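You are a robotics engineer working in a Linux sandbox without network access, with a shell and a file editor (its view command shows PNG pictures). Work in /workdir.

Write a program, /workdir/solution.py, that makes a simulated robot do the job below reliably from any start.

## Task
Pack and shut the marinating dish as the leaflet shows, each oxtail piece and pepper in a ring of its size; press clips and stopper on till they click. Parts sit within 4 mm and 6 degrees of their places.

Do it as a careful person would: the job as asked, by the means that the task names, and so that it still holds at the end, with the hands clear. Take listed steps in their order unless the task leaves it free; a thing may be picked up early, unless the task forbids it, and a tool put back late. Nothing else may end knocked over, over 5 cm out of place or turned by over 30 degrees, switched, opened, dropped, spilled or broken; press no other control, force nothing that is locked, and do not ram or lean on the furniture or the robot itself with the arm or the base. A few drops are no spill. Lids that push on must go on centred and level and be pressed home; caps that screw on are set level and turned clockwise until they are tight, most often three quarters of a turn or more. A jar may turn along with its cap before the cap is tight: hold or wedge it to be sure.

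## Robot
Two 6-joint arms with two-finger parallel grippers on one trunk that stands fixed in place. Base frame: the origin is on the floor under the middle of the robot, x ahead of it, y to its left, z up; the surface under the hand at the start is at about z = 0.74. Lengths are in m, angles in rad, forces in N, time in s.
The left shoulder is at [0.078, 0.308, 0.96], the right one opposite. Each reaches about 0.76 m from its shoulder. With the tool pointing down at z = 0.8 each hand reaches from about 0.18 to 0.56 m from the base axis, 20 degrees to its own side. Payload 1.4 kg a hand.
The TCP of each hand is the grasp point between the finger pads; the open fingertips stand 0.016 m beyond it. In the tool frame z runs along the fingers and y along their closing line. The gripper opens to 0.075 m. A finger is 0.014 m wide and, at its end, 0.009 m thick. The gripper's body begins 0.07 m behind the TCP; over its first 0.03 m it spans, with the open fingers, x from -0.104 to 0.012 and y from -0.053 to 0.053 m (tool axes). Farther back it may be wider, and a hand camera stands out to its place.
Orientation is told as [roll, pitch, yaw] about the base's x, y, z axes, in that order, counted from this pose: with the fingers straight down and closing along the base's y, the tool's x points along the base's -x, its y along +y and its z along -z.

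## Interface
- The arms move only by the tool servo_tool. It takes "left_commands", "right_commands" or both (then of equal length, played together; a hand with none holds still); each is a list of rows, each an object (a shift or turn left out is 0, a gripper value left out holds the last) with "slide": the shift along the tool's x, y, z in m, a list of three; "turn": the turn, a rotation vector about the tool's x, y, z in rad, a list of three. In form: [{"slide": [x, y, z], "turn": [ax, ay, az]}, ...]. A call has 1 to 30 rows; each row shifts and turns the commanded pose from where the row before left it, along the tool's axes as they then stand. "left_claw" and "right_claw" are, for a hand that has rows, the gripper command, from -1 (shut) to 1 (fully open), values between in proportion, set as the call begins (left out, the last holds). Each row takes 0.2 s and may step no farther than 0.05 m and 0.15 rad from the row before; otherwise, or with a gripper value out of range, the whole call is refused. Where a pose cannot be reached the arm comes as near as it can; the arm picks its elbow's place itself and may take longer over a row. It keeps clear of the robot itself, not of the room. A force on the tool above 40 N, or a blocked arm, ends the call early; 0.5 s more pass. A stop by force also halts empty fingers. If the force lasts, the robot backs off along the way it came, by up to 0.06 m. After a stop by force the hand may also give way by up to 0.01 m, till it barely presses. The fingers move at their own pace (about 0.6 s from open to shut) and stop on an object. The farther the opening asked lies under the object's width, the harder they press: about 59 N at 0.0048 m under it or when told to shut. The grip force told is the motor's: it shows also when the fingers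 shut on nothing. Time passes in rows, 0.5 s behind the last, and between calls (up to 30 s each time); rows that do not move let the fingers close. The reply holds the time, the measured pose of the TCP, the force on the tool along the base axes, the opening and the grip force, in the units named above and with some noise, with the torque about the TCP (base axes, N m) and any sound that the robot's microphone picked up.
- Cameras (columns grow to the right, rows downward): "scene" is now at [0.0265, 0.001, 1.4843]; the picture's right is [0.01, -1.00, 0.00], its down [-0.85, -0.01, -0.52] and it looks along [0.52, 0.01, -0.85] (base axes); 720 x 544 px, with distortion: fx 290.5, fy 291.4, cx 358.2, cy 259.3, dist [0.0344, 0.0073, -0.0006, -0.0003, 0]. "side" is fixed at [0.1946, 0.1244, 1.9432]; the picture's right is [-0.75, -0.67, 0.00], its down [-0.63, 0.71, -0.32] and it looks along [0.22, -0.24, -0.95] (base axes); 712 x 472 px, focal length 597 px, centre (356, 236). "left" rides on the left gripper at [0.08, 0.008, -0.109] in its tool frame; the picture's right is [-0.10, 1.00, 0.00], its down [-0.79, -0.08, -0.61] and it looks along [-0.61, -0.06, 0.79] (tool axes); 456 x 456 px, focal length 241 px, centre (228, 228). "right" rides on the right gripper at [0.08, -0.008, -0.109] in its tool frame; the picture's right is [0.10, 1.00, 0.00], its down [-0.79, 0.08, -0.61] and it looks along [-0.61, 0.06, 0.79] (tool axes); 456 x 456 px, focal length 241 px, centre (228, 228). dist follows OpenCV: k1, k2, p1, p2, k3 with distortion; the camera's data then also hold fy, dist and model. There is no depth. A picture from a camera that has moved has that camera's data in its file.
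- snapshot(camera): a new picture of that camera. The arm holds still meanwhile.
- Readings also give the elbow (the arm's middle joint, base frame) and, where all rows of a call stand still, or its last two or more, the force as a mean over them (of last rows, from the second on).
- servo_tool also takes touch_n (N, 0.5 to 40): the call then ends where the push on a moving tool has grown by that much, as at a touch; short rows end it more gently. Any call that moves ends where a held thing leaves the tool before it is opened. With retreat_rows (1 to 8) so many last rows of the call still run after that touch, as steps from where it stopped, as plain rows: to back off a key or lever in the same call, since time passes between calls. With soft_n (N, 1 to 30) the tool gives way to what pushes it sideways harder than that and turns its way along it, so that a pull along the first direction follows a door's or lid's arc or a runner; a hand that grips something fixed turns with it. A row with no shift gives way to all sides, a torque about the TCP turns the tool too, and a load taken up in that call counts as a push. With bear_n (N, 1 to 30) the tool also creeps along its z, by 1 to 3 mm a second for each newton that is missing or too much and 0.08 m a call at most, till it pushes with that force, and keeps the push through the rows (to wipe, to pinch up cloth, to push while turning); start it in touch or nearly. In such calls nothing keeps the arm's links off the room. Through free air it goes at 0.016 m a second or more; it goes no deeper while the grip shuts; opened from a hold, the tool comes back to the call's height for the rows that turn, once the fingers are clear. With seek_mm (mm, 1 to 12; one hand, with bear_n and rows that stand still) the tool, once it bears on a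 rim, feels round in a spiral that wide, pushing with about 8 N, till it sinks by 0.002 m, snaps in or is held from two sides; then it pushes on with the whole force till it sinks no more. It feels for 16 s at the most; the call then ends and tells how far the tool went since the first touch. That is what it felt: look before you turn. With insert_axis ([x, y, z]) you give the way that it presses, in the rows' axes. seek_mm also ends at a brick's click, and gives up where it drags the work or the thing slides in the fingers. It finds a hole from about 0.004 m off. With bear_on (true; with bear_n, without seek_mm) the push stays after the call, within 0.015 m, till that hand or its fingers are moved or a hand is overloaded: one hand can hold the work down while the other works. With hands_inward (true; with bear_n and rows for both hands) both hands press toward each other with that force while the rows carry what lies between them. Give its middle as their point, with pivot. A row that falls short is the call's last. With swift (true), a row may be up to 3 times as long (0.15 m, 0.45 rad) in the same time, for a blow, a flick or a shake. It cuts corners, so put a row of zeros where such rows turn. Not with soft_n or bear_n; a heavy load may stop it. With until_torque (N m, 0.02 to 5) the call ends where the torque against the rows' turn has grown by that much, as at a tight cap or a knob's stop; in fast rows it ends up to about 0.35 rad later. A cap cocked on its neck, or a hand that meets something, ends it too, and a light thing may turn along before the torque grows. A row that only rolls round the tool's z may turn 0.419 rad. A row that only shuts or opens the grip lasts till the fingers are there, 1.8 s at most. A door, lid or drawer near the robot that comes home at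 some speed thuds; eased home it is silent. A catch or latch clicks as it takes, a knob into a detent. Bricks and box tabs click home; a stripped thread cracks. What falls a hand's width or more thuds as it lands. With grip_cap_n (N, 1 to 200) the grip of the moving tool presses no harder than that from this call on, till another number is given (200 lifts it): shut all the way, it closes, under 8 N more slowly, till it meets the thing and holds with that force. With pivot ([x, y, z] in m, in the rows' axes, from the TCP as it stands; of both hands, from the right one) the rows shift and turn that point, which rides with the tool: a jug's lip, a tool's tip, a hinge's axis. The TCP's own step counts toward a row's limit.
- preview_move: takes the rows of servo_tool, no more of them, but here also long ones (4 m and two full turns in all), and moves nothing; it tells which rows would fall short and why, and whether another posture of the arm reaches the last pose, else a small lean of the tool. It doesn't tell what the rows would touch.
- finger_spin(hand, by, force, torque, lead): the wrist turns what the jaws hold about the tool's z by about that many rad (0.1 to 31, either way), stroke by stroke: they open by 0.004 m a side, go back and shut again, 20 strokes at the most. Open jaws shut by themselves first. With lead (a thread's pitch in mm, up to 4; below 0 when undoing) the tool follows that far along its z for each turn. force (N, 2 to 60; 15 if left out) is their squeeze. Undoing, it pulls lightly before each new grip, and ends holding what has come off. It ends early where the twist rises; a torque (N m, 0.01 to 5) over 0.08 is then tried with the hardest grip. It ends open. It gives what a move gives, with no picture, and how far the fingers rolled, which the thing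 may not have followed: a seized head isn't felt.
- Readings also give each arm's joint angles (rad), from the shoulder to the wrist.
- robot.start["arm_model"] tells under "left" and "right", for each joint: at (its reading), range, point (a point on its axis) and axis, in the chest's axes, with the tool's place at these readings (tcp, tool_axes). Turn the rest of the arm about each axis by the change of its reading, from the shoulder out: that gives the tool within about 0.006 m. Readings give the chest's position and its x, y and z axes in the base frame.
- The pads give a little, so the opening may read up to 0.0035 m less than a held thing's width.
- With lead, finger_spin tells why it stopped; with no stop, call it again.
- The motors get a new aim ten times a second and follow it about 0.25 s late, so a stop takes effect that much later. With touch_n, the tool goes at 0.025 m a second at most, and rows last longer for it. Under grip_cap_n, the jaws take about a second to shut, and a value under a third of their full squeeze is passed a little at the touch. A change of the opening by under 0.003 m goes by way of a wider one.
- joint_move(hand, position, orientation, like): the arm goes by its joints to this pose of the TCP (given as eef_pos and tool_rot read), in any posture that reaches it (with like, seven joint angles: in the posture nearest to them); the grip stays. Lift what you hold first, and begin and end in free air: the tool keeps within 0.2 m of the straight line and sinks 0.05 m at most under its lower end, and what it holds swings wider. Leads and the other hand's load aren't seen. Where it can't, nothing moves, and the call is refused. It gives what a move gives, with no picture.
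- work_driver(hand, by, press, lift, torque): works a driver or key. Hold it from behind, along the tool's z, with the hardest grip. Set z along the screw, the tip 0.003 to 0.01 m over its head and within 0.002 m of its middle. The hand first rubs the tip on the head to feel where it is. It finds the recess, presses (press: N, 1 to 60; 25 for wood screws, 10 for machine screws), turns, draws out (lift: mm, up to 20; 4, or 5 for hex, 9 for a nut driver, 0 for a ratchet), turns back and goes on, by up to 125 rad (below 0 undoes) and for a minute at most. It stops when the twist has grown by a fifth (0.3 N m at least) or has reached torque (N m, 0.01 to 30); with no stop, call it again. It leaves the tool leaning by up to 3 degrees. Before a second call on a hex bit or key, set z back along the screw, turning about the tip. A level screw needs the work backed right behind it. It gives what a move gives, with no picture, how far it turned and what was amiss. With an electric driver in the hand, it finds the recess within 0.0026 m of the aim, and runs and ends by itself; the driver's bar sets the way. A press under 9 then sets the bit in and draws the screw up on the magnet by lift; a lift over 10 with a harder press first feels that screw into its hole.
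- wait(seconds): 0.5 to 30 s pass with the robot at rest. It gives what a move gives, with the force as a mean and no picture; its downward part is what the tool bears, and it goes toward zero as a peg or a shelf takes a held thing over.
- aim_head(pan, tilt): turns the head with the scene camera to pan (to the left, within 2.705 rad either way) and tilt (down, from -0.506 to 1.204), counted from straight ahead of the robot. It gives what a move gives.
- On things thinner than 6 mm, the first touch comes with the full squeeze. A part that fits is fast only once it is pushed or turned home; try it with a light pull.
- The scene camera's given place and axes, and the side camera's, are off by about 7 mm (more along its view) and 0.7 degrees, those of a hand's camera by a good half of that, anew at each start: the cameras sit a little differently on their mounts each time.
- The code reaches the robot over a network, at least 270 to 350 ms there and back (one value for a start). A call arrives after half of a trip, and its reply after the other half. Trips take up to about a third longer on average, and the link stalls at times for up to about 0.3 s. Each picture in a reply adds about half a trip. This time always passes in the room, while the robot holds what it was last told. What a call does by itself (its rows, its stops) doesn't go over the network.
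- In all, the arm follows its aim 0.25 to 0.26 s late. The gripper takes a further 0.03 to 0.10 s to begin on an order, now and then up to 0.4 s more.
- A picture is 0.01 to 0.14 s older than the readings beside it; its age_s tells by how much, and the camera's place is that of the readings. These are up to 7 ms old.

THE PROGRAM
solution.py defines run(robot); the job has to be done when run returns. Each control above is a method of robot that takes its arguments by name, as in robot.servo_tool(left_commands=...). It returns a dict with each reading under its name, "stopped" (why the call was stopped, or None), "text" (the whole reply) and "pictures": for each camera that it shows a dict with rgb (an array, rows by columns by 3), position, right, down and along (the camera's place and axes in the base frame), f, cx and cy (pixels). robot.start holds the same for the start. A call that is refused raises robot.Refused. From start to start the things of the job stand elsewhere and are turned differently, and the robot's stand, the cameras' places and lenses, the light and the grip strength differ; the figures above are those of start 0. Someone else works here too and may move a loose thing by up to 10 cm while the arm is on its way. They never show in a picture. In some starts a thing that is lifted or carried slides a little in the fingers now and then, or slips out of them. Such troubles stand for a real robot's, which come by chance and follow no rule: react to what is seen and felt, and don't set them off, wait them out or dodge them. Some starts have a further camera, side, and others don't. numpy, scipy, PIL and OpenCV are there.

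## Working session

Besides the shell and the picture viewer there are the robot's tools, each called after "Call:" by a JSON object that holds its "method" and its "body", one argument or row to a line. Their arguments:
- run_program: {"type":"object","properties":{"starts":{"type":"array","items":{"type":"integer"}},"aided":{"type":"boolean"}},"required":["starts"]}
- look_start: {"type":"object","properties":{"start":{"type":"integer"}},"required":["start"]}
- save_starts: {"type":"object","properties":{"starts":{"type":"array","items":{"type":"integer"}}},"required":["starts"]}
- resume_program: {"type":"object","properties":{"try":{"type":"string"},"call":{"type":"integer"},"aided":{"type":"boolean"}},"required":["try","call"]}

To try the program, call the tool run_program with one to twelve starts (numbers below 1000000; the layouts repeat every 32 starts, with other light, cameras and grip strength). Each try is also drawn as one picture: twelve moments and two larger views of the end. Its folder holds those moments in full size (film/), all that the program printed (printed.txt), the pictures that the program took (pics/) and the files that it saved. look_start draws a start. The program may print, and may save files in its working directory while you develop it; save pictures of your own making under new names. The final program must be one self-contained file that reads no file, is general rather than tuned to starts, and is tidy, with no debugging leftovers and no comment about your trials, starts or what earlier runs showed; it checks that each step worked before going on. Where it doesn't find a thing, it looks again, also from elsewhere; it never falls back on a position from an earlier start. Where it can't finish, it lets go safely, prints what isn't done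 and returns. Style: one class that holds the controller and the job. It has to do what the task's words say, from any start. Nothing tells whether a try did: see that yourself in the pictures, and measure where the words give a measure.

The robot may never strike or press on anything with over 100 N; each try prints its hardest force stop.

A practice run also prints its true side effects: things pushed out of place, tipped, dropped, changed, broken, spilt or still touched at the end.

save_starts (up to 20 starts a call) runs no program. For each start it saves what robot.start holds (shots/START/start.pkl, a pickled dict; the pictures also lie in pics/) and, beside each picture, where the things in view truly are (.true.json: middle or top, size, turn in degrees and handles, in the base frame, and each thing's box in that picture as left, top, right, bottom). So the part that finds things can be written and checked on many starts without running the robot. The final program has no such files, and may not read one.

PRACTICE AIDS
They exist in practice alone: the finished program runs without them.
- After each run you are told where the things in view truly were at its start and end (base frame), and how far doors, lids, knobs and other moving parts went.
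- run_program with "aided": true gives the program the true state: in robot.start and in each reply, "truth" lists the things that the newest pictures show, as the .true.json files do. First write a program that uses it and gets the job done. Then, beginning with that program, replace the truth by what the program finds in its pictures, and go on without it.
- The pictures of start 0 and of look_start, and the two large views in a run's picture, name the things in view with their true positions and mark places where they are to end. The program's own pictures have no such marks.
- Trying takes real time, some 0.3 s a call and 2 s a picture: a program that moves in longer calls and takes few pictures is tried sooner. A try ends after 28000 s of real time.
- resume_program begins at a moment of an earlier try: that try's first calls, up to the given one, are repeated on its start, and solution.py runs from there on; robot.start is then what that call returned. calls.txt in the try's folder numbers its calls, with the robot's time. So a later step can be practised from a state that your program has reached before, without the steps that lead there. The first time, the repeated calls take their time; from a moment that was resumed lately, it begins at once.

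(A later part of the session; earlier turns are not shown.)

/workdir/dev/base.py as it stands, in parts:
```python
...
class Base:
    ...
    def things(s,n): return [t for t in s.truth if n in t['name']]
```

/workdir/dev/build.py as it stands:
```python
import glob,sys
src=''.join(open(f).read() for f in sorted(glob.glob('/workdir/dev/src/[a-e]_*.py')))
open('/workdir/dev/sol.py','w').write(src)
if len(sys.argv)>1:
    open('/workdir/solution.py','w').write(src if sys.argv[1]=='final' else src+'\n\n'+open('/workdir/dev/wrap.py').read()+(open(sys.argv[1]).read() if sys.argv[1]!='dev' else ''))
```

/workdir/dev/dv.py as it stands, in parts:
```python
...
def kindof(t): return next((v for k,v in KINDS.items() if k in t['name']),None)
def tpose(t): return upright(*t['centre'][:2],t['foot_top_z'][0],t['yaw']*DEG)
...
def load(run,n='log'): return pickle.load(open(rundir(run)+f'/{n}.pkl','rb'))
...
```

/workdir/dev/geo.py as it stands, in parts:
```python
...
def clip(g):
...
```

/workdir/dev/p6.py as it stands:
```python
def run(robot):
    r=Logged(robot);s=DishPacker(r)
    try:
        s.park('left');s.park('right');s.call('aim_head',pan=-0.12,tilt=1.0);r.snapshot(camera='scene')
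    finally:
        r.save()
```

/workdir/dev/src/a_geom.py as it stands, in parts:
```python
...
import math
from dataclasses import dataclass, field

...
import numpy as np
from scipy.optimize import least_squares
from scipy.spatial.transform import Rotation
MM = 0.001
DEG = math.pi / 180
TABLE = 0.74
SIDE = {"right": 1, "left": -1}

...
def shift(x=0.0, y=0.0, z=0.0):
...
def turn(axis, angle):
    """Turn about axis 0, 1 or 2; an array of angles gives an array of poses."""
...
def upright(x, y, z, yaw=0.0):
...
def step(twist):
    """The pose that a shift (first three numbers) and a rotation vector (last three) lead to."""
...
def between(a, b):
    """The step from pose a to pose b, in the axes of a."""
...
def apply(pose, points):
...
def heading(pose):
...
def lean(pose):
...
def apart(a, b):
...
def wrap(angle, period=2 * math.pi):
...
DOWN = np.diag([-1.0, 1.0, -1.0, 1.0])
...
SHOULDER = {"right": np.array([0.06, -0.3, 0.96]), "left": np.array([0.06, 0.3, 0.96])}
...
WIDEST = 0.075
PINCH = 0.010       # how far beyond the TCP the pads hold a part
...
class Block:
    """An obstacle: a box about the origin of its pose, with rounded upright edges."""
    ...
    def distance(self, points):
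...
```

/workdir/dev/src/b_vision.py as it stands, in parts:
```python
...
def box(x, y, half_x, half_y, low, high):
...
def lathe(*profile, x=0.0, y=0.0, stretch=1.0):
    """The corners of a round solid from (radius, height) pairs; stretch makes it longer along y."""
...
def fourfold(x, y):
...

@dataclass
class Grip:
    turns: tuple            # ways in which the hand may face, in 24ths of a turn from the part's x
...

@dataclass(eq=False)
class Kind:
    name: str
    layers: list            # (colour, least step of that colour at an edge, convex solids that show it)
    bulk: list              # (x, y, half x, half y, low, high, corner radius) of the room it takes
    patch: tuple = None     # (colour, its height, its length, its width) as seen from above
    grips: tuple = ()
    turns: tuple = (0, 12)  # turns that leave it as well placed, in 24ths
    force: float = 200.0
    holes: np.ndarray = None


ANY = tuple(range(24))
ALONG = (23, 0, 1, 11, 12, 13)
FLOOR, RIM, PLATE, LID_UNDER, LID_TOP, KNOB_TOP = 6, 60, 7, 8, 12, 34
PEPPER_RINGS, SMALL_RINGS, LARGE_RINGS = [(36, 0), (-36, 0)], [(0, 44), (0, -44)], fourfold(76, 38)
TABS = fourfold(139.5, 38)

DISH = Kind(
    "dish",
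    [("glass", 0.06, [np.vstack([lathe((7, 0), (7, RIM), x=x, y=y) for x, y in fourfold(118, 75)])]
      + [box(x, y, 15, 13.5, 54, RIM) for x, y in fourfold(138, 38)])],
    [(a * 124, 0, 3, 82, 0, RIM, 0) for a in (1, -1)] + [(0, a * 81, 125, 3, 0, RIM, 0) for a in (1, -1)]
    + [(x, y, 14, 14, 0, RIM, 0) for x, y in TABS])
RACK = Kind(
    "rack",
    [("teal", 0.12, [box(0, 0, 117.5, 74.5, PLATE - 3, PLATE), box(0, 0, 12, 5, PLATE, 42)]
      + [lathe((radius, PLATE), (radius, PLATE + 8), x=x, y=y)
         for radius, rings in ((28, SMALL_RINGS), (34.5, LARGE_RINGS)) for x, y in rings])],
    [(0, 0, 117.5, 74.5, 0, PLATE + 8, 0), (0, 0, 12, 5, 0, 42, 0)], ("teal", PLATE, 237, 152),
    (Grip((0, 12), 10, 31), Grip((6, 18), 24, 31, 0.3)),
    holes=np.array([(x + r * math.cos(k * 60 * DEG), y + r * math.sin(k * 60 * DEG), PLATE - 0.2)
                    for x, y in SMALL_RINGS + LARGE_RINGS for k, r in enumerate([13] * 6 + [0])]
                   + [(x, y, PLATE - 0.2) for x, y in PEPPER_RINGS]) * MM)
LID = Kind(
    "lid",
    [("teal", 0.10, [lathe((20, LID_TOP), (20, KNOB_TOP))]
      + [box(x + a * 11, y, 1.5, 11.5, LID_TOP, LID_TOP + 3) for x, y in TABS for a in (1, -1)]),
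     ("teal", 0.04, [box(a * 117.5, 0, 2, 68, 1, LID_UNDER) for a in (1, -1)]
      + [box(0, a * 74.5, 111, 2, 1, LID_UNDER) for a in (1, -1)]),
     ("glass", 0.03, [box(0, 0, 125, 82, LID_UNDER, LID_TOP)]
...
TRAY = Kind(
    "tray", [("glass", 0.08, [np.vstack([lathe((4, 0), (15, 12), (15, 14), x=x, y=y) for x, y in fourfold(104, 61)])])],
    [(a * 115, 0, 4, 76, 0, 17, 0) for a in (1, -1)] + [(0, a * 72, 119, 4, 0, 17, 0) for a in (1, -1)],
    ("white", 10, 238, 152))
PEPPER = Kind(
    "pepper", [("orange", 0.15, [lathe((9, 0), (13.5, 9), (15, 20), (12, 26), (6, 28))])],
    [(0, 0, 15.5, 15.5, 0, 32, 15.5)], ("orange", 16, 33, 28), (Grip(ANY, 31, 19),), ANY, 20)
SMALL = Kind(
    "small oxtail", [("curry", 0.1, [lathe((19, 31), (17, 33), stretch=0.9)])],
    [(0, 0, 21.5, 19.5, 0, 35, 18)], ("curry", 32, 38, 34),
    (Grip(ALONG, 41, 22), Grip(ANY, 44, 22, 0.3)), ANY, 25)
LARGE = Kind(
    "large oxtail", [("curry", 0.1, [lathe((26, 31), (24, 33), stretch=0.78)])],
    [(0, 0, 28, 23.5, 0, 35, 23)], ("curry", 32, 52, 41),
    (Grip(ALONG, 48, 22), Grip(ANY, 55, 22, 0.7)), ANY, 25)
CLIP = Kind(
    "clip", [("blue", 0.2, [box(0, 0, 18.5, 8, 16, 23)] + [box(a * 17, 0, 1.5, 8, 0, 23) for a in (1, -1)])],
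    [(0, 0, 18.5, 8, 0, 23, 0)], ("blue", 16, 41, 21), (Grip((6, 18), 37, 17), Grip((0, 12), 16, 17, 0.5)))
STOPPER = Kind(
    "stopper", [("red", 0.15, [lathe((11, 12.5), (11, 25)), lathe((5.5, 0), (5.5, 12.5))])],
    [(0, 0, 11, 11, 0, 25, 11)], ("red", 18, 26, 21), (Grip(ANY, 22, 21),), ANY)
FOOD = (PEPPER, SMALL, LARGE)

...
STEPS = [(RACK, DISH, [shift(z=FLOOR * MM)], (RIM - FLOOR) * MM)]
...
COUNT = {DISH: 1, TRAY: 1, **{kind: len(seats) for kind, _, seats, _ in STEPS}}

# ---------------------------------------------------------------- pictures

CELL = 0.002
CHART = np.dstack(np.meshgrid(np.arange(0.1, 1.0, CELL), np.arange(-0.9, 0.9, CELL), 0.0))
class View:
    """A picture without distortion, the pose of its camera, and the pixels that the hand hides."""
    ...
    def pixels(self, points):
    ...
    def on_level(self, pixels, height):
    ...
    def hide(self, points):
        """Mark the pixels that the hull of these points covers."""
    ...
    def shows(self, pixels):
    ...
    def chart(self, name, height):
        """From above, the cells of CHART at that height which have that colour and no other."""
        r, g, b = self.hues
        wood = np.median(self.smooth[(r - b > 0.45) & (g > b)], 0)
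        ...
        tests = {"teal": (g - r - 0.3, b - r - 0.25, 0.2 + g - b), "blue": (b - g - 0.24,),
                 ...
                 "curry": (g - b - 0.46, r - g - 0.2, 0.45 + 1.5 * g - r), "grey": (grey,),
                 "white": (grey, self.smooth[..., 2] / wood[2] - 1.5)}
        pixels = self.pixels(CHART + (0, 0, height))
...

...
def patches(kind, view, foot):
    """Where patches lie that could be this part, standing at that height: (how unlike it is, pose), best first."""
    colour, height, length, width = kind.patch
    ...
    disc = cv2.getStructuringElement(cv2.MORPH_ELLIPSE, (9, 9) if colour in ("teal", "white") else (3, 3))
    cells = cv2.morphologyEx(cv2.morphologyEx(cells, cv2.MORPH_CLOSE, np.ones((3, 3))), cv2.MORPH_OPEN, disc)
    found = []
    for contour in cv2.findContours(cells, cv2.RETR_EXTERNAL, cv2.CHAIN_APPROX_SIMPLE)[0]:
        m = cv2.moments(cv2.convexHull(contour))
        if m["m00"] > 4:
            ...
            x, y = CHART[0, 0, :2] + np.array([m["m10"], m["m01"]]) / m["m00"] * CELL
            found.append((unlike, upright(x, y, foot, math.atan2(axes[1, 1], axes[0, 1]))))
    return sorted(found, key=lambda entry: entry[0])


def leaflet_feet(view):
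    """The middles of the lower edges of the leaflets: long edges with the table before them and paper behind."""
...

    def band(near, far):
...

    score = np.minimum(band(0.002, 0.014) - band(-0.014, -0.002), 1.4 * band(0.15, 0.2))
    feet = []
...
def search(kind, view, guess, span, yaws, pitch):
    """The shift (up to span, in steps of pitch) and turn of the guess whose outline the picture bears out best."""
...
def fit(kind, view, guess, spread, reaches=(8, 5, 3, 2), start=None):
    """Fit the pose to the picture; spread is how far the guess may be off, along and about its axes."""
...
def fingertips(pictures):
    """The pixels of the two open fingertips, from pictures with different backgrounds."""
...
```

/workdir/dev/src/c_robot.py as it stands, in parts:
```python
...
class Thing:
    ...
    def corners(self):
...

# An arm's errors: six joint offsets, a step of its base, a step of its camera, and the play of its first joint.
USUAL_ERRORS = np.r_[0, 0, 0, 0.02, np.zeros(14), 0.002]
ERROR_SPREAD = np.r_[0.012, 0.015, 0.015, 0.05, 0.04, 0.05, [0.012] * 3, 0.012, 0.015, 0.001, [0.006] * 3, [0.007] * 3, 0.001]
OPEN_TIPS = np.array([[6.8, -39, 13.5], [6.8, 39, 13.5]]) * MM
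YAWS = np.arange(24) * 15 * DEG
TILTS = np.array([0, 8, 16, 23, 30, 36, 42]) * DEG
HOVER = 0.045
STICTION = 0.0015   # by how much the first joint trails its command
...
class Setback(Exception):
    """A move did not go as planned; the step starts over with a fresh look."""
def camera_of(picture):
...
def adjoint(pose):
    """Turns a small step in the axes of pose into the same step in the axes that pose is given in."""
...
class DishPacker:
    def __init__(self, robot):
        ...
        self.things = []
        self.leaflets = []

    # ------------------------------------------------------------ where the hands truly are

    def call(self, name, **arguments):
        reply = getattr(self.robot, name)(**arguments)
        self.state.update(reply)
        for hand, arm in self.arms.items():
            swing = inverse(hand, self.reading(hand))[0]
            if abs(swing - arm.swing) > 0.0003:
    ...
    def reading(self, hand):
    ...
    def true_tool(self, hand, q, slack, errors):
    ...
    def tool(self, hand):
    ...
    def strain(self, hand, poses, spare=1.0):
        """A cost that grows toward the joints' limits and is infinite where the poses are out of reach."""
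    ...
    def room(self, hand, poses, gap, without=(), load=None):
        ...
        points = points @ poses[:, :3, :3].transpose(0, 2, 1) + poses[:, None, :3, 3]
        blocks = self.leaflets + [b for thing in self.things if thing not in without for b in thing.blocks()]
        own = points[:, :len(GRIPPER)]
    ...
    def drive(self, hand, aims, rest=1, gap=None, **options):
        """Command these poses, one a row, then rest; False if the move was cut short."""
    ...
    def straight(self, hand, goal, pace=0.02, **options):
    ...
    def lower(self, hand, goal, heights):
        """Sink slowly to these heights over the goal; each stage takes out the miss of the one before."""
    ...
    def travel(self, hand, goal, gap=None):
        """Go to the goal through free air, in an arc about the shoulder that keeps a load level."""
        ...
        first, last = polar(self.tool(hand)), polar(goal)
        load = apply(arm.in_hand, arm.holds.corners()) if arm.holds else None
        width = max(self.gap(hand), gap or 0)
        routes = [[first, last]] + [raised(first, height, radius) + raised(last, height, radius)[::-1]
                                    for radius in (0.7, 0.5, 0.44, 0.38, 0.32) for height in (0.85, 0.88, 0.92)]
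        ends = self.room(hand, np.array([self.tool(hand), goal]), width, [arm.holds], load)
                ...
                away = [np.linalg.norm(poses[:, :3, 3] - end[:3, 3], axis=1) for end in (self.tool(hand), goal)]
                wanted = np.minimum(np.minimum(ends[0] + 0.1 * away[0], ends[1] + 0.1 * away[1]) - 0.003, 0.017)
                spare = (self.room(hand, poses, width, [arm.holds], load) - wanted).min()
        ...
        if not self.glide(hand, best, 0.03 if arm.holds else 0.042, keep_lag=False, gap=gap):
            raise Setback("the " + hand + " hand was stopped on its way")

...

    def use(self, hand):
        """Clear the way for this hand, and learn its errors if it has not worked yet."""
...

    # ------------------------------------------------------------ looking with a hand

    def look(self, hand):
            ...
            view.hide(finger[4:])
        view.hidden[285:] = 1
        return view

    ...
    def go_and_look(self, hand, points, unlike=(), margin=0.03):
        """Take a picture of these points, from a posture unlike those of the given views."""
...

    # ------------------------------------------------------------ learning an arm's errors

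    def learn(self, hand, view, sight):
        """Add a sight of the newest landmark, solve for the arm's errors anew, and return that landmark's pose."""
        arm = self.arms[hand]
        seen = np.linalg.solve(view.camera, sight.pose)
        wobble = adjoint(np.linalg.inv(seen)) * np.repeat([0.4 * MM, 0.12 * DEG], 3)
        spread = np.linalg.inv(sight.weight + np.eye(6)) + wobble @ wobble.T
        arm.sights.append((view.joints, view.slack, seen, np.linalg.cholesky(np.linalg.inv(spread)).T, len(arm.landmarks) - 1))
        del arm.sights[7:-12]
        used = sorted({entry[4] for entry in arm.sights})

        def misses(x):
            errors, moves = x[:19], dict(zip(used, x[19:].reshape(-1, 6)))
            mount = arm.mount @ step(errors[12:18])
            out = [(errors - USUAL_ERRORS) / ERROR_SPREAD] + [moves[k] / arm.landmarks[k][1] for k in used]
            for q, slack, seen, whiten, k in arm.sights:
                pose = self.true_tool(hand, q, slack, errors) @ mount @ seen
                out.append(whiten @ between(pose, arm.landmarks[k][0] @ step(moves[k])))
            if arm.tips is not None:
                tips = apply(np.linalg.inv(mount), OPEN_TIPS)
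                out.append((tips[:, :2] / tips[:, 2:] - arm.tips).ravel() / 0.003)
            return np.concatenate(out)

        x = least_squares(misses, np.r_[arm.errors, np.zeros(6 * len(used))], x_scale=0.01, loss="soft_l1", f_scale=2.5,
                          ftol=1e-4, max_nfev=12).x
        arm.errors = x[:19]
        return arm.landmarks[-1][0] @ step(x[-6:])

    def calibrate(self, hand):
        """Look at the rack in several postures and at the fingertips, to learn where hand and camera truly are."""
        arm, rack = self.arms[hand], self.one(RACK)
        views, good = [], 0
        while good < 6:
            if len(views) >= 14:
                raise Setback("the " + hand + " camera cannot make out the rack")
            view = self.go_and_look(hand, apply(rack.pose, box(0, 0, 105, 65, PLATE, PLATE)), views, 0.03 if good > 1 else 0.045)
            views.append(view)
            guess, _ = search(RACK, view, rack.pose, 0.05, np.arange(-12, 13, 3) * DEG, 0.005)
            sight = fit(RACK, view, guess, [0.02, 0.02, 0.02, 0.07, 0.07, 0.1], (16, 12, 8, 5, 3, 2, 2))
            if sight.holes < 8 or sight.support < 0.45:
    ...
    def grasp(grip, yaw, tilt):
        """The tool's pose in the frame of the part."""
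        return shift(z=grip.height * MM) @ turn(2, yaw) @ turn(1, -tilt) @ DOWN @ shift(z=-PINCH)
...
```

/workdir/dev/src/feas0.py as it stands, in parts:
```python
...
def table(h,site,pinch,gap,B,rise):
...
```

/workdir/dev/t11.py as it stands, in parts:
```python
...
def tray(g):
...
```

View /workdir/dev/img/m.png

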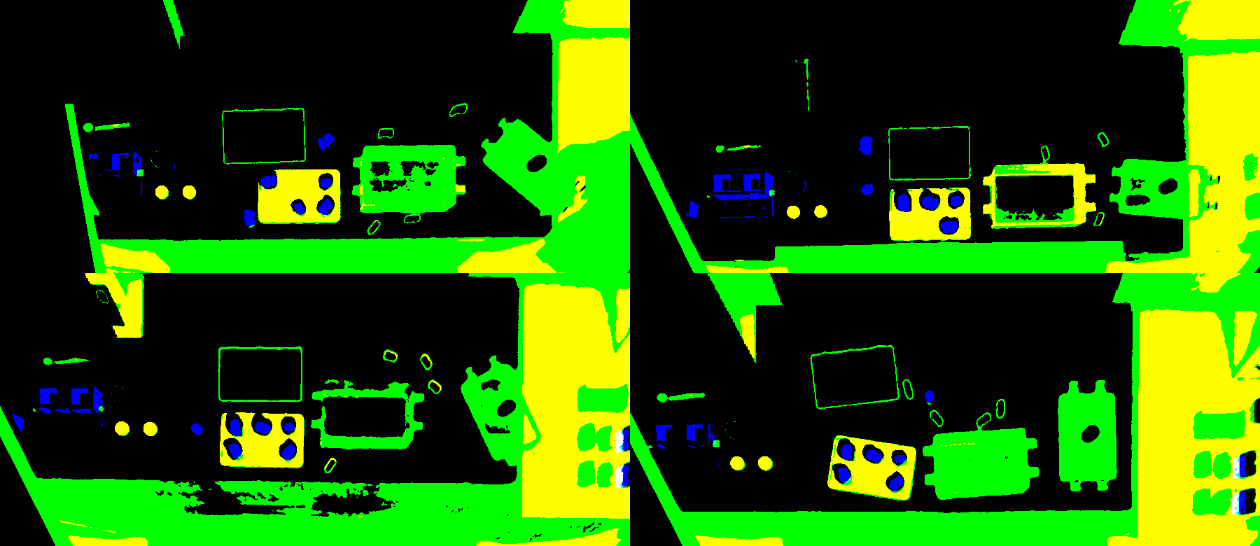

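```bash
cd /workdir/dev; python - <<'E'
s=open('src/b_vision.py').read()
s=s.replace('''    cells = cv2.morphologyEx(cv2.morphologyEx(cells, cv2.MORPH_CLOSE, np.ones((3, 3))), cv2.MORPH_OPEN, disc)
    found = []
    for contour in cv2.findContours(cells, cv2.RETR_EXTERNAL, cv2.CHAIN_APPROX_SIMPLE)[0]:
''','''    cells = cv2.morphologyEx(cells, cv2.MORPH_CLOSE, np.ones((3, 3)))
    cv2.drawContours(cells, cv2.findContours(cells, cv2.RETR_EXTERNAL, cv2.CHAIN_APPROX_SIMPLE)[0], -1, 1, cv2.FILLED)
    found = []
    for contour in cv2.findContours(cv2.morphologyEx(cells, cv2.MORPH_OPEN, disc), cv2.RETR_EXTERNAL, cv2.CHAIN_APPROX_SIMPLE)[0]:
''')
s=s.replace('''            found.append((unlike, upright(x, y, foot, math.atan2(axes[1, 1], axes[0, 1]))))''','''            found.append((unlike, math.sqrt(sides.prod()), upright(x, y, foot, math.atan2(axes[1, 1], axes[0, 1]))))''')
s=s.replace("(how unlike it is, pose), best first","(how unlike, size, pose), best first")
s=s.replace("1.4 * band(0.15, 0.2))","1.4 * band(0.18, 0.24)) * (CHART[..., 0] > 0.45)")
s=s.replace('''"white": (grey, self.smooth[..., 2] / wood[2] - 1.5)}''','''"white": (grey, self.smooth[..., 2] / wood[2] - 1.5), "wood": (-grey, 0.62 + b - g, g - b - 0.1, 0.75 + g - r, r - g)}''')
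s=s.replace('''    turns: tuple = (0, 12)  # turns that leave it as well placed, in 24ths
''','''    turns: tuple = (0, 12)  # turns that leave it as well placed, in 24ths
    swing: float = 6 * DEG  # how far its heading may be off in the head's picture
''')
s=s.replace("(Grip(ANY, 31, 19),), ANY, 20)","(Grip(ANY, 31, 19),), ANY, 0.0, 20)").replace("0.3)), ANY, 25)","0.3)), ANY, 60 * DEG, 25)").replace("0.7)), ANY, 25)","0.7)), ANY, 36 * DEG, 25)")
s=s.replace("Grip((0, 12), 16, 17, 0.5)))","Grip((0, 12), 16, 17, 0.5)),\n    swing=24 * DEG)").replace("(Grip(ANY, 22, 21),), ANY)","(Grip(ANY, 22, 21),), ANY, 0.0)")
s=s.replace("@dataclass\nclass Grip","@dataclass(eq=False)\nclass Grip")
s=s.replace("FOOD = (PEPPER, SMALL, LARGE)","OXTAIL = (SMALL, LARGE)\nFOOD = (PEPPER,) + OXTAIL")
open('src/b_vision.py','w').write(s)

s=open('src/c_robot.py').read()
s=s[:s.index('    # ------------------------------------------------------------ learning an arm')]
a=s.index('@dataclass(eq=False)\nclass Thing');b=s.index('# An arm\'s errors')
s=s[:a]+'''@dataclass(eq=False)
class Thing:
    kind: Kind
    pose: np.ndarray
    size: float = 0.0               # of its patch, as long as a hand's camera has not told its kind
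    seat: "Site" = None             # where it is in the dish, once it is there

    def blocks(self):
        return [Block(self.pose @ shift(x * MM, y * MM, (low + high) / 2 * MM),
                      np.array([half_x, half_y, (high - low) / 2]) * MM, corner * MM)
                for x, y, half_x, half_y, low, high, corner in self.kind.bulk]

    def hull(self):
        """Points round its bulk, in its own frame."""
        solids = [box(*bulk[:6]) if bulk[6] == 0 else lathe((bulk[2], bulk[4]), (bulk[2], bulk[5]), stretch=bulk[3] / bulk[2])[::2]
                  for bulk in self.kind.bulk]
        if self.kind in (RACK, LID):
            solids += [np.linspace(solids[0][a], solids[0][b], 9) for a, b in ((0, 2), (2, 6), (6, 4), (4, 0))]
        return np.vstack(solids)


@dataclass(eq=False)
class Site:
    """A place to put a thing: on a host that it moves with, or on the table."""
    host: Thing
    offset: np.ndarray
    depth: float = 0.0              # how far the thing sinks in, from where it could first touch
    final: bool = False

    def pose(self):
        return self.host.pose @ self.offset if self.host else self.offset


@dataclass
class Carry:
    cost: float
    thing: Thing = None
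    site: Site = None
    hand: str = None
    grip: Grip = None
    grasp: np.ndarray = None        # the tool in the thing's frame
    spin: np.ndarray = None         # the thing's turn on the site


@dataclass
class Arm:
    aim: np.ndarray                 # the commanded pose
    mount: np.ndarray               # the camera in the tool's frame, as given
    swing: float                    # the last reading of the first joint
    slack: float = 0.0              # where in its play that joint lies, from -1 to 1
    errors: np.ndarray = field(default_factory=lambda: USUAL_ERRORS.copy())
    calibrated: bool = False
    parked: bool = False
    holds: Thing = None
    in_hand: np.ndarray = None      # the held thing in the tool's frame
    held_gap: float = 0.0
    came_from: np.ndarray = None


'''+s[b:]
s=s.replace("        self.leaflets = []\n","        self.leaflets = []\n        self.flanks = []\n        self.heard = \"\"\n")
s=s.replace("        self.state.update(reply)\n","        self.state.update(reply)\n        self.heard += str(reply.get(\"heard\", \"\"))\n")
s=s.replace("blocks = self.leaflets + [b for","blocks = self.leaflets + self.flanks + [b for")
s=s.replace("arm.holds.corners()","arm.holds.hull()")
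s=s.replace('''wanted = np.minimum(np.minimum(ends[0] + 0.1 * away[0], ends[1] + 0.1 * away[1]) - 0.003, 0.017)''','''wanted = np.minimum(np.minimum(ends[0] + 0.15 * away[0], ends[1] + 0.15 * away[1]) - 0.003, 0.024)''')
s=s.replace("for height in (0.85, 0.88, 0.92)]","for height in (0.86, 0.89, 0.93)]")
a=s.index('    def use(self, hand)');b=s.index('    # ------------------------------------------------------------ looking with a hand')
s=s[:a]+s[b:]
s=s.replace('''        view.hidden[285:] = 1
''','''        view.hidden[285:] = 1
''')
s+='''    # ------------------------------------------------------------ learning an arm's errors

    def learn(self, hand, landmark, sights, tips):
        """Solve for the arm's errors from its sights of the landmark and of the fingertips."""
        arm = self.arms[hand]

        def misses(x):
            mount = arm.mount @ step(x[12:18])
            out = [(x[:19] - USUAL_ERRORS) / ERROR_SPREAD, x[19:] / (0.002, 0.002, 0.0005, 0.001, 0.001, 0.01)]
            for q, slack, seen, whiten in sights:
                out.append(whiten @ between(self.true_tool(hand, q, slack, x) @ mount @ seen, landmark @ step(x[19:])))
            if tips is not None:
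                local = apply(np.linalg.inv(mount), OPEN_TIPS)
                out.append((local[:, :2] / local[:, 2:] - tips).ravel() / 0.003)
            return np.concatenate(out)

        x = least_squares(misses, np.r_[arm.errors, np.zeros(6)], x_scale=0.01, loss="soft_l1", f_scale=2.5,
                          ftol=1e-4, max_nfev=12).x
        arm.errors = x[:19]
        return landmark @ step(x[19:])

    def rack_from_head(self):
        view, rack = self.survey(), self.one(RACK)
        guess, _ = search(RACK, view, rack.pose, 0.03, np.arange(-6, 7, 2) * DEG, 0.002)
        return fit(RACK, view, guess, [0.01, 0.01, 1e-4, 1e-4, 1e-4, 0.1], (3, 2, 2)).pose

    def calibrate(self, hand):
        """Look at the rack in several postures and at the fingertips, to learn where hand and camera truly are."""
        arm, landmark = self.arms[hand], self.rack_from_head()
        arm.errors, pose = USUAL_ERRORS.copy(), landmark
        views, sights, tips = [], [], None
        while len(sights) < 6:
            if len(views) - len(sights) >= 4:
                raise Setback("the " + hand + " camera cannot make out the rack")
            view = self.go_and_look(hand, apply(pose, box(0, 0, 105, 65, PLATE, PLATE)), views, 0.03 if len(sights) > 1 else 0.045)
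            views.append(view)
            guess, _ = search(RACK, view, pose, 0.05, np.arange(-12, 13, 3) * DEG, 0.005)
            sight = fit(RACK, view, guess, [0.02, 0.02, 0.02, 0.07, 0.07, 0.1], (16, 12, 8, 5, 3, 2, 2))
            if sight.holes < 8 or sight.support < 0.45:
                continue
            seen = np.linalg.solve(view.camera, sight.pose)
            wobble = adjoint(np.linalg.inv(seen)) * np.repeat([0.4 * MM, 0.12 * DEG], 3)
            spread = np.linalg.inv(sight.weight + np.eye(6)) + wobble @ wobble.T
            sights.append((view.joints, view.slack, seen, np.linalg.cholesky(np.linalg.inv(spread)).T))
            if len(sights) >= 5 and (pixels := fingertips([v.rgb for v in views])) is not None:
                tips = (pixels - view.centre) / view.focal
            pose = self.learn(hand, landmark, sights, tips)
        moved = between(landmark, self.rack_from_head())
        if np.linalg.norm(moved[:2]) > 0.004 or abs(moved[5]) > 2 * DEG:
            arm.errors = USUAL_ERRORS.copy()
            raise Setback("the rack was moved while the " + hand + " hand looked at it")
        arm.calibrated = True

'''
open('src/c_robot.py','w').write(s)
E
cat > src/d_survey.py <<'E'
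    # ------------------------------------------------------------ knowing where things are

    def all(self, *kinds):
        return [thing for thing in self.things if thing.kind in kinds]

    def loose(self, *kinds):
        return [thing for thing in self.all(*kinds) if not thing.seat]

    def one(self, kind):
        if not self.all(kind):
            raise Setback("the " + kind.name + " is not to be seen")
        return self.all(kind)[0]

    def update(self, thing, pose):
        """Note a thing's new pose; the dish and all that is in or on it move as one."""
        level = upright(pose[0, 3], pose[1, 3], thing.pose[2, 3], heading(pose))
        if thing.seat or thing.kind is DISH:
            change = level @ np.linalg.inv(upright(*thing.pose[:3, 3], heading(thing.pose)))
            for other in self.things:
                if other.seat or other.kind is DISH:
                    other.pose = change @ other.pose
        else:
            thing.pose = level

    def grounds(self, kind):
        """What a thing of this kind may stand on, highest first: (pose, half length, half width)."""
        out = [(lid.pose @ shift(z=LID_TOP * MM), 0.125, 0.082) for lid in self.all(LID) if kind not in (LID, RACK, TRAY)]
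        for dish in self.all(DISH):
            if kind in (LID, RACK):
                out.append((dish.pose @ shift(z=(RIM - 4) * MM), 0.125, 0.082))
            elif kind is not TRAY:
                out.append((dish.pose @ shift(z=(FLOOR + PLATE) * MM), 0.121, 0.078))
        return out + [(tray.pose @ shift(z=0.004), 0.115, 0.072) for tray in self.all(TRAY) if kind is not TRAY]

    def spot(self, view, kinds):
        """The things of these kinds that the picture shows, best first; those that are known stay as they are."""
        kind, height = kinds[-1], kinds[-1].patch[1] * MM
        dish = self.all(DISH)
        found = []
        for unlike, size, pose in patches(kind, view, TABLE):
            if kinds == OXTAIL:
                unlike = min(unlike, max(0.3, unlike - 0.35))
            pixel = view.pixels(pose[:3, 3] + (0, 0, height))
            if unlike > 0.6 or not -0.8 < pose[1, 3] < 0.58:
                continue
            same = [thing for thing in self.all(*kinds)
                    if np.linalg.norm((view.on_level(pixel, thing.pose[2, 3] + height) - thing.pose[:3, 3])[:2]) < 0.024]
            for ground, half_x, half_y in self.grounds(kind):
                point = view.on_level(pixel, ground[2, 3] + height) - (0, 0, height)
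                if (np.abs(apply(np.linalg.inv(ground), point)[:2]) < (half_x, half_y)).all():
                    pose = upright(*point, heading(pose))
                    break
            far = max(0.0, apart(pose, dish[0].pose) - 0.45) if dish else 0.0
            found.append((0.0, same[0]) if same else (unlike + 3 * far, Thing(kind, pose, size)))
        return [thing for _, thing in sorted(found, key=lambda entry: entry[0]) if not thing.seat]

    def restock(self, view, kinds, everywhere=True):
        """Bring the list of loose things of these kinds up to date; the head's picture shows nearly all of the table."""
        wanted = sum(COUNT[kind] for kind in kinds) - len(self.all(*kinds)) + len(self.loose(*kinds))
        if wanted:
            old, seen = self.loose(*kinds), self.spot(view, kinds)
            kept = list(dict.fromkeys(seen + old if everywhere else old + seen))[:wanted]
            self.things = [thing for thing in self.things if thing not in old] + kept
            for thing in kept:
                if thing not in old and thing.kind in (LID, TRAY):
                    turns = np.arange(0, 180, 3) if thing.kind is LID else np.arange(-9, 10, 3)
                    guess, _ = search(thing.kind, view, thing.pose, 0.009, turns * DEG, 0.003)
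                    thing.pose = fit(thing.kind, view, guess, [0.01, 0.01, 1e-4, 1e-4, 1e-4, 0.1], (3, 2)).pose
            self.rank_oxtail()

    def rank_oxtail(self):
        """Of the pieces whose size no hand has seen from close by, the smallest are taken for the small ones."""
        small = COUNT[SMALL] - sum(not thing.size for thing in self.all(SMALL))
        for rank, thing in enumerate(sorted((t for t in self.all(*OXTAIL) if t.size), key=lambda t: t.size)):
            thing.kind = SMALL if rank < small else LARGE

    def find_dish(self, view):
        clear = view.hidden.copy()
        for thing in self.loose(LID, TRAY):
            if thing.pose[2, 3] < TABLE + 0.03:
                view.hide(apply(thing.pose, thing.hull()))
        known = self.all(DISH)
        if known:
            guess, _ = search(DISH, view, known[0].pose, 0.16, np.arange(-40, 41, 5) * DEG, 0.008)
        else:
            guess, _ = search(DISH, view, upright(0.42, -0.1, TABLE), 0.32, np.arange(0, 180, 7.5) * DEG, 0.012)
        guess, _ = search(DISH, view, guess, 0.012, np.arange(-6, 7, 2) * DEG, 0.002)
        sight = fit(DISH, view, guess, [0.01, 0.01, 1e-4, 1e-4, 1e-4, 0.1], (3, 2))
        view.hidden = clear
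        if sight.support < 0.5:
            return
        if not known:
            self.things.append(Thing(DISH, sight.pose))
        elif apart(sight.pose, known[0].pose) > 0.014 or abs(wrap(heading(sight.pose) - heading(known[0].pose))) > 4 * DEG:
            self.update(known[0], sight.pose)

    def hide_leaflets(self, view):
        for block in self.leaflets:
            face = apply(block.pose, [(-0.05, y, z) for y in (-0.215, 0.215) for z in (-0.15, 0.15)])
            if view.local(face)[:, 2].min() > 0.02:
                view.hide(face)

    def survey(self):
        """Park both arms and see with the head's camera where everything is."""
        for hand in SIDE:
            self.park(hand)
        picture = self.robot.snapshot(camera="scene")["pictures"]["scene"]
        view = View(picture, camera_of(picture))
        self.leaflets = self.leaflets or [Block(shift(*foot) @ turn(1, 31 * DEG) @ shift(0.05, 0, 0.15), np.array([0.05, 0.21, 0.15]))
                                          for foot in leaflet_feet(view)]
        self.hide_leaflets(view)
        first = not self.all(DISH)
        if not first:
            self.find_dish(view)
        for kind in (TRAY, RACK, LID):
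            self.restock(view, (kind,))
        if first:
            self.find_dish(view)
        for kinds in ((PEPPER,), OXTAIL, (CLIP,), (STOPPER,)):
            self.restock(view, kinds)
        if self.things:
            span = np.vstack([apply(thing.pose, thing.hull()) for thing in self.things])[:, 1]
            self.flanks = [Block(shift(0.6, y, TABLE), np.array([0.42, 0.3, 0.11]))
                           for y in (max(span.max(), 0.3) + 0.42, min(span.min(), -0.5) - 0.42)]
        return view

    def scan(self, kinds):
        """Go over the table with the hands' cameras till all things of these kinds are found."""
        def missing():
            return len(self.all(*kinds)) < sum(COUNT[kind] for kind in kinds)

        if missing():
            self.survey()
        for x, y in ((x, y) for x in (0.19, 0.4, 0.6) for y in (-0.28, -0.08, -0.48, 0.12, 0.32)):
            hand = "right" if y < 0 else "left"
            if missing() and self.arms[hand].calibrated:
                self.park(OTHER[hand])
                try:
                    view = self.go_and_look(hand, box(x / MM, y / MM, 60, 110, TABLE / MM, TABLE / MM))
                except Setback:
                    continue
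                self.hide_leaflets(view)
                self.restock(view, kinds, everywhere=False)

    def locate(self, view, thing, span=0.024, free=False):
        """The thing's pose in a hand's picture, or None if it is not about where it should be."""
        kind, clear = thing.kind, view.hidden.copy()
        big = kind in (DISH, RACK, LID, TRAY)
        for other in self.things:
            held = any(arm.holds is other for arm in self.arms.values())
            covers = other.kind not in (DISH, LID, TRAY) and (held or big and other.seat and other.pose[2, 3] > thing.pose[2, 3] - 0.01)
            if other is not thing and covers and (held or other.kind is not RACK):
                view.hide(apply(other.pose, other.hull()))
        guess, _ = search(kind, view, thing.pose, span, np.linspace(-kind.swing, kind.swing, 7 if kind.swing else 1), 0.003)
        if big:
            spread = [0.01, 0.01, 0.012, 0.1, 0.1, 0.1] if free else [0.01, 0.01, 0.004, 0.01, 0.01, 0.1]
        else:
            spread = [0.01, 0.01, 0.001, 0.005, 0.005, 0.3 if kind.swing else 1e-4]
        sight = fit(kind, view, guess, spread, (8, 6, 5, 3, 2, 2) if big else (6, 5, 3, 2))
        view.hidden = clear
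        blur = np.sqrt(np.diag(np.linalg.inv(sight.weight + np.diag(np.power(spread, -2.0))))[:2]).max()
        return sight.pose if sight.support > 0.45 and sight.seen > (0.12 if big else 0.5) and blur < 0.002 else None

    def tell_size(self, view, thing):
        """From close by, the curry on a piece of oxtail tells whether it is small or large."""
        for _, size, pose in patches(LARGE, view, thing.pose[2, 3]):
            whole = view.shows(view.pixels(apply(pose, lathe((size / 2 / MM + 5, 32))))).all()
            if thing.size and whole and size > 0.025 and apart(pose, thing.pose) < 0.028:
                thing.kind, thing.pose, thing.size = LARGE if size > 0.041 else SMALL, pose, 0.0
                self.rank_oxtail()

E
cat > src/e_job.py <<'E'
    # ------------------------------------------------------------ planning a carry

    @staticmethod
    def grasp(grip, yaw, tilt):
        """The tool's pose in the frame of the part."""
        return shift(z=grip.height * MM) @ turn(2, yaw) @ turn(1, -tilt) @ DOWN @ shift(z=-PINCH)

    def rise(self, pose):
        """How far a thing must be lifted from this pose before it can be moved sideways."""
        dish = self.one(DISH).pose
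        inside = (np.abs(between(dish, pose)[:2]) < (0.125, 0.082)).all()
        return max(HOVER, dish[2, 3] + RIM * MM + 0.02 - pose[2, 3]) if inside else HOVER

    def options(self, thing, pose, taking):
        """For each hand and grip, the cost of each turn (rows) and tilt (columns) of the hand at that pose."""
        tables = {}
        for hand in SIDE:
            for grip in thing.kind.grips:
                poses = pose @ self.grasp(grip, YAWS[:, None], TILTS[None])
                cost = self.strain(hand, poses) + self.strain(hand, shift(z=self.rise(pose)) @ poses, 0.6)
                cost = (cost + grip.cost) / 2 + (TILTS / (25 * DEG)) ** 2
                reached = np.isfinite(cost)
                if reached.any():
                    room = self.room(hand, poses[reached], min((grip.width + (16 if taking else 7)) * MM, WIDEST), [thing]) - MM
                    cost[reached] += np.where(room < 0, np.inf, 4 * np.exp(-np.abs(room) / 0.003))
                    tables[hand, grip] = cost
        return tables

    def carries(self, thing, site, taking, leaving, turns=(0,)):
        """The cheapest carry for each turn of the thing at its source (rows) and on the site (columns)."""
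        best = np.full((len(turns), 24), Carry(np.inf))
        for hand, grip in (key for key in taking if key in leaving):
            facing = np.array(grip.turns)
            cost = (taking[hand, grip][(facing + np.array(turns)[:, None]) % 24][:, None]
                    + leaving[hand, grip][(facing + np.arange(24)[:, None]) % 24][None]).reshape(len(turns), 24, -1)
            for row, col in np.argwhere(np.isfinite(cost.min(-1))):
                i, j = divmod(cost[row, col].argmin(), len(TILTS))
                if cost[row, col].min() < best[row, col].cost:
                    grasp = self.grasp(grip, YAWS[facing[i]], TILTS[j]) if len(turns) == 1 else None
                    best[row, col] = Carry(cost[row, col].min(), thing, site, hand, grip, grasp, SPINS[col])
        return best

    def resting_places(self, thing, takers, leavers):
        """Free places between the hands, each with the turns in which the thing fits there."""
        view, dish = self.survey(), self.one(DISH)
        outline_ = apply(thing.pose, thing.hull() * 1.1)
        rim = thing.hull() * (1, 1, 0)
        rim = rim * (1 + 0.012 / np.linalg.norm(rim, axis=1, keepdims=True))
        places = []
        for colour, height in (("wood", TABLE), ("white", TABLE + 0.004)):
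            free = view.chart(colour, height)
            if colour == "wood":
                own = view.on_level(view.pixels(outline_), height)[:, :2] - CHART[0, 0, :2]
                cv2.fillConvexPoly(free, cv2.convexHull(np.rint(own / CELL).astype(np.int32)), 1)
            else:
                free &= np.any([Block(tray.pose, np.array([0.108, 0.065, 1])).distance(CHART) < 0 for tray in self.all(TRAY)], 0)
            room = cv2.distanceTransform(cv2.medianBlur(free, 3), cv2.DIST_L2, 3) * CELL
            for row, col in np.argwhere(room[::8, ::8] > np.abs(rim[:, 1]).max() * 0.9) * 8:
                pose = shift(*CHART[row, col, :2], height)
                cells = np.rint(((rim @ SPINS[:, :3, :3].transpose(0, 2, 1))[..., 1::-1]) / CELL).astype(int) + (row, col)
                fits = (room[tuple(np.moveaxis(np.clip(cells, 0, np.array(room.shape) - 1), -1, 0))] > 0).all(1)
                if fits.any():
                    places.append((Site(None, pose), fits, 2 * math.exp(-room[row, col] / 0.03)))
        if thing.kind is RACK:
            crosswise = np.abs(np.sin(YAWS)) > 0.85
            places += [(Site(dish, shift(x, 0, RIM * MM)), crosswise, 0.5) for x in (-0.03, 0.0, 0.03)]

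        def effort(place):
            reach = {hand: np.linalg.norm(place[0].pose()[:2, 3] - SHOULDER[hand][:2]) for hand in SIDE}
            return place[2] + sum(min(((reach[hand] - 0.36) / 0.17) ** 2 for hand in hands) for hands in (takers, leavers))

        chosen = []
        for place in sorted(places, key=effort):
            if len(chosen) < 12 and all(place[0].host or apart(place[0].pose(), c[0].pose()) > 0.03 for c in chosen):
                chosen.append(place)
        return chosen

    def relay(self, thing, seat):
        """The first of two carries that bring the thing to its seat, with the cost of both."""
        taking, leaving = self.options(thing, thing.pose, True), self.options(thing, seat.pose(), False)
        takers, leavers = ({hand for (hand, _), cost in tables.items() if np.isfinite(cost).any()} for tables in (taking, leaving))
        best = Carry(np.inf)
        for site, fits, _ in self.resting_places(thing, takers, leavers) if takers and leavers else []:
            there = self.options(thing, site.pose(), True)
            second = self.carries(thing, seat, there, leaving, ANY)
            for k, first in enumerate(self.carries(thing, site, taking, there)[0]):
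                cost = first.cost + min(second[k, turn_].cost for turn_ in thing.kind.turns)
                if fits[k] and cost < best.cost:
                    best = replace(first, cost=cost)
        return best

    def plan(self, things, seats):
        """The next carry: of a fair match of things to seats the hardest first, and by way of a resting place if need be."""
        direct = np.empty((len(things), len(seats)), object)
        for i, thing in enumerate(things):
            taking = self.options(thing, thing.pose, True)
            for j, seat in enumerate(seats):
                carries = self.carries(thing, seat, taking, self.options(thing, seat.pose(), False))
                direct[i, j] = min(carries[0, list(thing.kind.turns)], key=lambda carry: carry.cost)
                if apart(thing.pose, seat.pose()) < 0.015 and np.isfinite(direct[i, j].cost):
                    return direct[i, j]
        costs = np.array([[min(carry.cost, 30.0) for carry in row] for row in direct])
        pairs = sorted(zip(*linear_sum_assignment(costs)), key=lambda pair: (costs[pair] > EASY, -costs[pair]))
        for i, j in pairs:
            best = direct[i, j]
            if best.cost > EASY:
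                relay = self.relay(things[i], seats[j])
                best = relay if relay.cost * 0.7 + 1.5 < best.cost else best
            if np.isfinite(best.cost):
                return best
        raise Setback("no hand can bring the " + things[0].kind.name + " to its place")

    # ------------------------------------------------------------ taking and putting

    def above(self, hand, pose, gap, least, without=()):
        """The lowest pose straight over this one that is in reach and well clear of everything."""
        poses = np.array([shift(z=least + extra) @ pose for extra in (0, 0.012, 0.024, 0.036)])
        poses = poses[:max(1, np.isfinite(self.strain(hand, poses, 0.5)).sum())]
        return poses[np.minimum(self.room(hand, poses, gap, without), 0.018).argmax()]

    def take(self, carry):
        """Pick the thing up; False if a close look shows it so changed that the carry must be planned anew."""
        hand, thing, arm = carry.hand, carry.thing, self.arms[carry.hand]
        kind, before, gap = thing.kind, thing.pose, min((carry.grip.width + 16) * MM, WIDEST)
        self.travel(hand, self.above(hand, before @ carry.grasp, gap, self.rise(before), [thing]), gap)
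        view = self.look(hand)
        if kind in OXTAIL:
            self.tell_size(view, thing)
        pose = self.locate(view, thing)
        if pose is None:
            self.things.remove(thing)
            raise Setback("the " + kind.name + " is not where it was seen")
        pose = pose @ turn(2, math.pi * round(wrap(heading(before) - heading(pose)) / math.pi))
        self.update(thing, pose)
        for other in self.things:
            if other is not thing and not other.seat and min(b.distance(pose[:3, 3]) for b in other.blocks()) < 0.07:
                if (seen := self.locate(view, other, 0.018)) is not None:
                    self.update(other, seen)
        turned = wrap(heading(pose) - heading(before))
        if kind in OXTAIL and abs(turned) < (15 * DEG if kind is LARGE else 1.0):
            carry.grasp, carry.spin, turned = turn(2, -turned) @ carry.grasp, carry.spin @ turn(2, turned), 0.0
        goal = shift(z=pose[2, 3] - thing.pose[2, 3]) @ thing.pose @ carry.grasp
        if (thing.kind is not kind or apart(pose, before) > 0.014 or abs(turned) > 12 * DEG
                or not np.isfinite(self.strain(hand, goal, 0.4)) or self.room(hand, goal[None], gap, [thing])[0] < 0):
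            return False
        if self.lower(hand, goal, (0.036, 0.013, 0))[2] > 0.006:
            raise Setback("the hand does not get down to the " + kind.name)
        self.drive(hand, [], 3, gap=0, grip_cap_n=kind.force)
        if not -9 < self.gap(hand) / MM - carry.grip.width < 6:
            raise Setback("the fingers have not got the " + kind.name)
        arm.holds, arm.held_gap, arm.came_from = thing, self.gap(hand), self.tool(hand)
        arm.in_hand = np.linalg.solve(self.tool(hand), goal @ np.linalg.inv(carry.grasp))
        arm.in_hand[1, 3] = 0.0
        if not self.straight(hand, shift(z=self.rise(before) + 0.005) @ self.tool(hand)):
            raise Setback("the " + kind.name + " did not come up")
        return True

    def check_hold(self, hand, view):
        """See how the held thing lies in the fingers now."""
        arm = self.arms[hand]
        thing, kind = arm.holds, arm.holds.kind
        if self.gap(hand) < arm.held_gap - 0.006:
            raise Setback("the " + kind.name + " has slipped out")
        guess = view.tool @ arm.in_hand
        along = guess[:3, :3].T @ view.tool[:3, :3]
        tips = 0.05 if kind in (RACK, LID, CLIP) else 0.005
        spread = np.kron(np.eye(2), along) @ np.diag([0.004, 0.0012, 0.002, tips / 3, tips, tips / 2])
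        start, _ = search(kind, view, guess, 0.006, [0], 0.002)
        sight = fit(kind, view, guess, spread @ spread.T, (6, 5, 3, 2, 2), start)
        if sight.support > 0.4:
            arm.in_hand = np.linalg.solve(view.tool, sight.pose)
        thing.pose = view.tool @ arm.in_hand

    def take_aim(self, carry, peek=False):
        """Look at the held thing and at its host; return the tool's pose that has the thing on its site."""
        hand, host, arm = carry.hand, carry.site.host, self.arms[carry.hand]
        view = self.look(hand)
        self.check_hold(hand, view)
        site = carry.site.pose()
        if host:
            if peek:
                view = self.peek(hand, view, host)
            pose = self.locate(view, host)
            if pose is None:
                raise Setback("the " + host.kind.name + " is not where it was seen")
            self.update(host, pose)
            site = pose @ carry.site.offset
            site = upright(*site[:3, 3], heading(site)) if carry.thing.kind not in (RACK, LID) else site
        goal = site @ carry.spin @ np.linalg.inv(arm.in_hand)
        if carry.thing.kind.turns == ANY:
            goal = view.tool.copy()
            goal[:3, 3] += site[:3, 3] - (view.tool @ arm.in_hand)[:3, 3]
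        return goal

    def peek(self, hand, view, host):
        """Step aside, so that the held thing does not hide its host from the camera."""
        arm = self.arms[hand]
        view.hide(apply(arm.holds.pose, arm.holds.hull()))
        marks = apply(host.pose, np.array([(x, y, RIM) for x, y in fourfold(125, 82) + fourfold(153, 38) + fourfold(60, 82)]) * MM)
        steps = np.array([(r * math.cos(a), r * math.sin(a), 0.01) for r in (0.07, 0.11) for a in YAWS[::2]])
        poses = np.array([shift(*s) @ view.tool for s in steps])
        cost = self.strain(hand, poses, 0.6) - view.shows(view.pixels(marks - steps[:, None])).sum(1) + 10 * np.linalg.norm(steps, axis=1)
        cost[self.room(hand, poses, self.gap(hand), [arm.holds], apply(arm.in_hand, arm.holds.hull())) < 0.012] = np.inf
        if np.isfinite(cost.min()) and not self.straight(hand, poses[cost.argmin()]):
            raise Setback("the " + hand + " hand was stopped on its way")
        view = self.look(hand)
        self.check_hold(hand, view)
        return view

    def press(self, hand, force, seek=None):
        """Press straight down, feeling round for the way in if asked, then take the push off again."""
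        down = {"insert_axis": (-self.tool(hand)[2, :3]).tolist()}
        self.drive(hand, [], 6, bear_n=force, **down, **({"seek_mm": seek} if seek else {}))
        self.drive(hand, [], 6, bear_n=2, **down)
        self.arms[hand].aim = self.reading(hand)

    def release(self, hand):
        arm = self.arms[hand]
        thing, arm.holds = arm.holds, None
        thing.pose = self.tool(hand) @ arm.in_hand
        self.drive(hand, [], 3, gap=arm.held_gap + 0.01)
        self.straight(hand, shift(z=self.rise(thing.pose)) @ self.tool(hand), keep_lag=False)

    def put(self, carry):
        hand, site, arm, kind = carry.hand, carry.site, self.arms[carry.hand], carry.thing.kind
        goal = site.pose() @ carry.spin @ np.linalg.inv(arm.in_hand)
        self.travel(hand, shift(z=self.rise(site.pose()) + 0.004) @ goal)
        goal = self.take_aim(carry, peek=kind in (RACK, LID))
        if kind in (RACK, LID):
            self.straight(hand, shift(z=self.rise(site.pose())) @ goal)
        if not site.final:
            self.lower(hand, goal, (0.015, -0.003))
        elif kind in FOOD:
            self.lower(hand, goal, (site.depth + 0.005, 0.015))
            self.lower(hand, self.take_aim(carry), (0.011, -0.003))
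        elif kind in (RACK, LID):
            self.lower(hand, goal, (site.depth + 0.016, site.depth + 0.005))
            if self.lower(hand, goal, (site.depth - 0.012,))[2] > 0.006 or kind is LID:
                self.press(hand, 15 if kind is LID else 5, 5)
            if kind is RACK:
                self.lower(hand, goal, (0.012, -0.003))
        else:
            self.click(carry, goal)
        self.release(hand)

    def click(self, carry, goal):
        """Lead a clip or the stopper in by sight, and press till it clicks."""
        hand, depth = carry.hand, carry.site.depth
        for _ in range(4):
            self.heard = ""
            for _ in range(3):
                self.lower(hand, goal, (depth + 0.016, depth + 0.006))
                goal = self.take_aim(carry)
                if apart(goal, self.tool(hand)) < 0.0012:
                    break
            self.lower(hand, goal, (depth - 0.005,))
            self.press(hand, 25, 4)
            if "snap" in self.heard or "click" in self.heard:
                return
            self.straight(hand, shift(z=depth + 0.025) @ goal)
        raise Setback("the " + carry.thing.kind.name + " does not click")

    def confirm(self, carry):
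        """Look where the thing has come to rest; it counts as done only if that is its seat."""
        hand, thing, site, kind = carry.hand, carry.thing, carry.site, carry.thing.kind
        thing.pose = site.pose() @ carry.spin
        if not site.final:
            return
        if kind in (RACK, LID):
            view = self.go_and_look(hand, apply(site.host.pose, box(0, 0, 125, 82, RIM, RIM)))
        else:
            view = self.look(hand)
        host = self.locate(view, site.host)
        if host is None:
            view = self.go_and_look(hand, apply(site.host.pose, site.host.hull()))
            host = self.locate(view, site.host)
        if host is None:
            raise Setback("the " + site.host.kind.name + " is not where it was seen")
        self.update(site.host, host)
        thing.pose = host @ site.offset @ carry.spin
        pose = self.locate(view, thing, 0.015, free=True)
        if pose is None:
            self.things.remove(thing)
            raise Setback("the " + kind.name + " is not where it was put")
        miss = between(host @ site.offset @ carry.spin, pose)
        thing.pose = site.pose() @ carry.spin @ step(miss)
        if self.sits(kind, miss):
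            thing.seat = site

    @staticmethod
    def sits(kind, miss):
        off, tilt = np.linalg.norm(miss[:2]), np.linalg.norm(miss[3:5])
        if kind in (CLIP, STOPPER):
            return True
        if kind in FOOD:
            return off < 0.0028
        return off < 0.003 and tilt < 1.4 * DEG and miss[2] < 0.0035 and abs(miss[5]) < 3 * DEG

    # ------------------------------------------------------------ the job

    def let_go(self):
        """Free both hands: what is still held goes back to where it came from."""
        for hand, arm in self.arms.items():
            if arm.holds and self.gap(hand) < arm.held_gap - 0.006:
                self.things.remove(arm.holds)
                arm.holds = None
            if not arm.holds and self.gap(hand) < WIDEST - 0.012:
                self.drive(hand, [], 3, gap=self.gap(hand) + 0.01)
            if self.tool(hand)[2, 3] < 0.86:
                self.straight(hand, shift(z=min(0.07, 0.87 - self.tool(hand)[2, 3])) @ self.tool(hand))
            if arm.holds:
                self.travel(hand, shift(z=self.rise(arm.came_from @ arm.in_hand)) @ arm.came_from)
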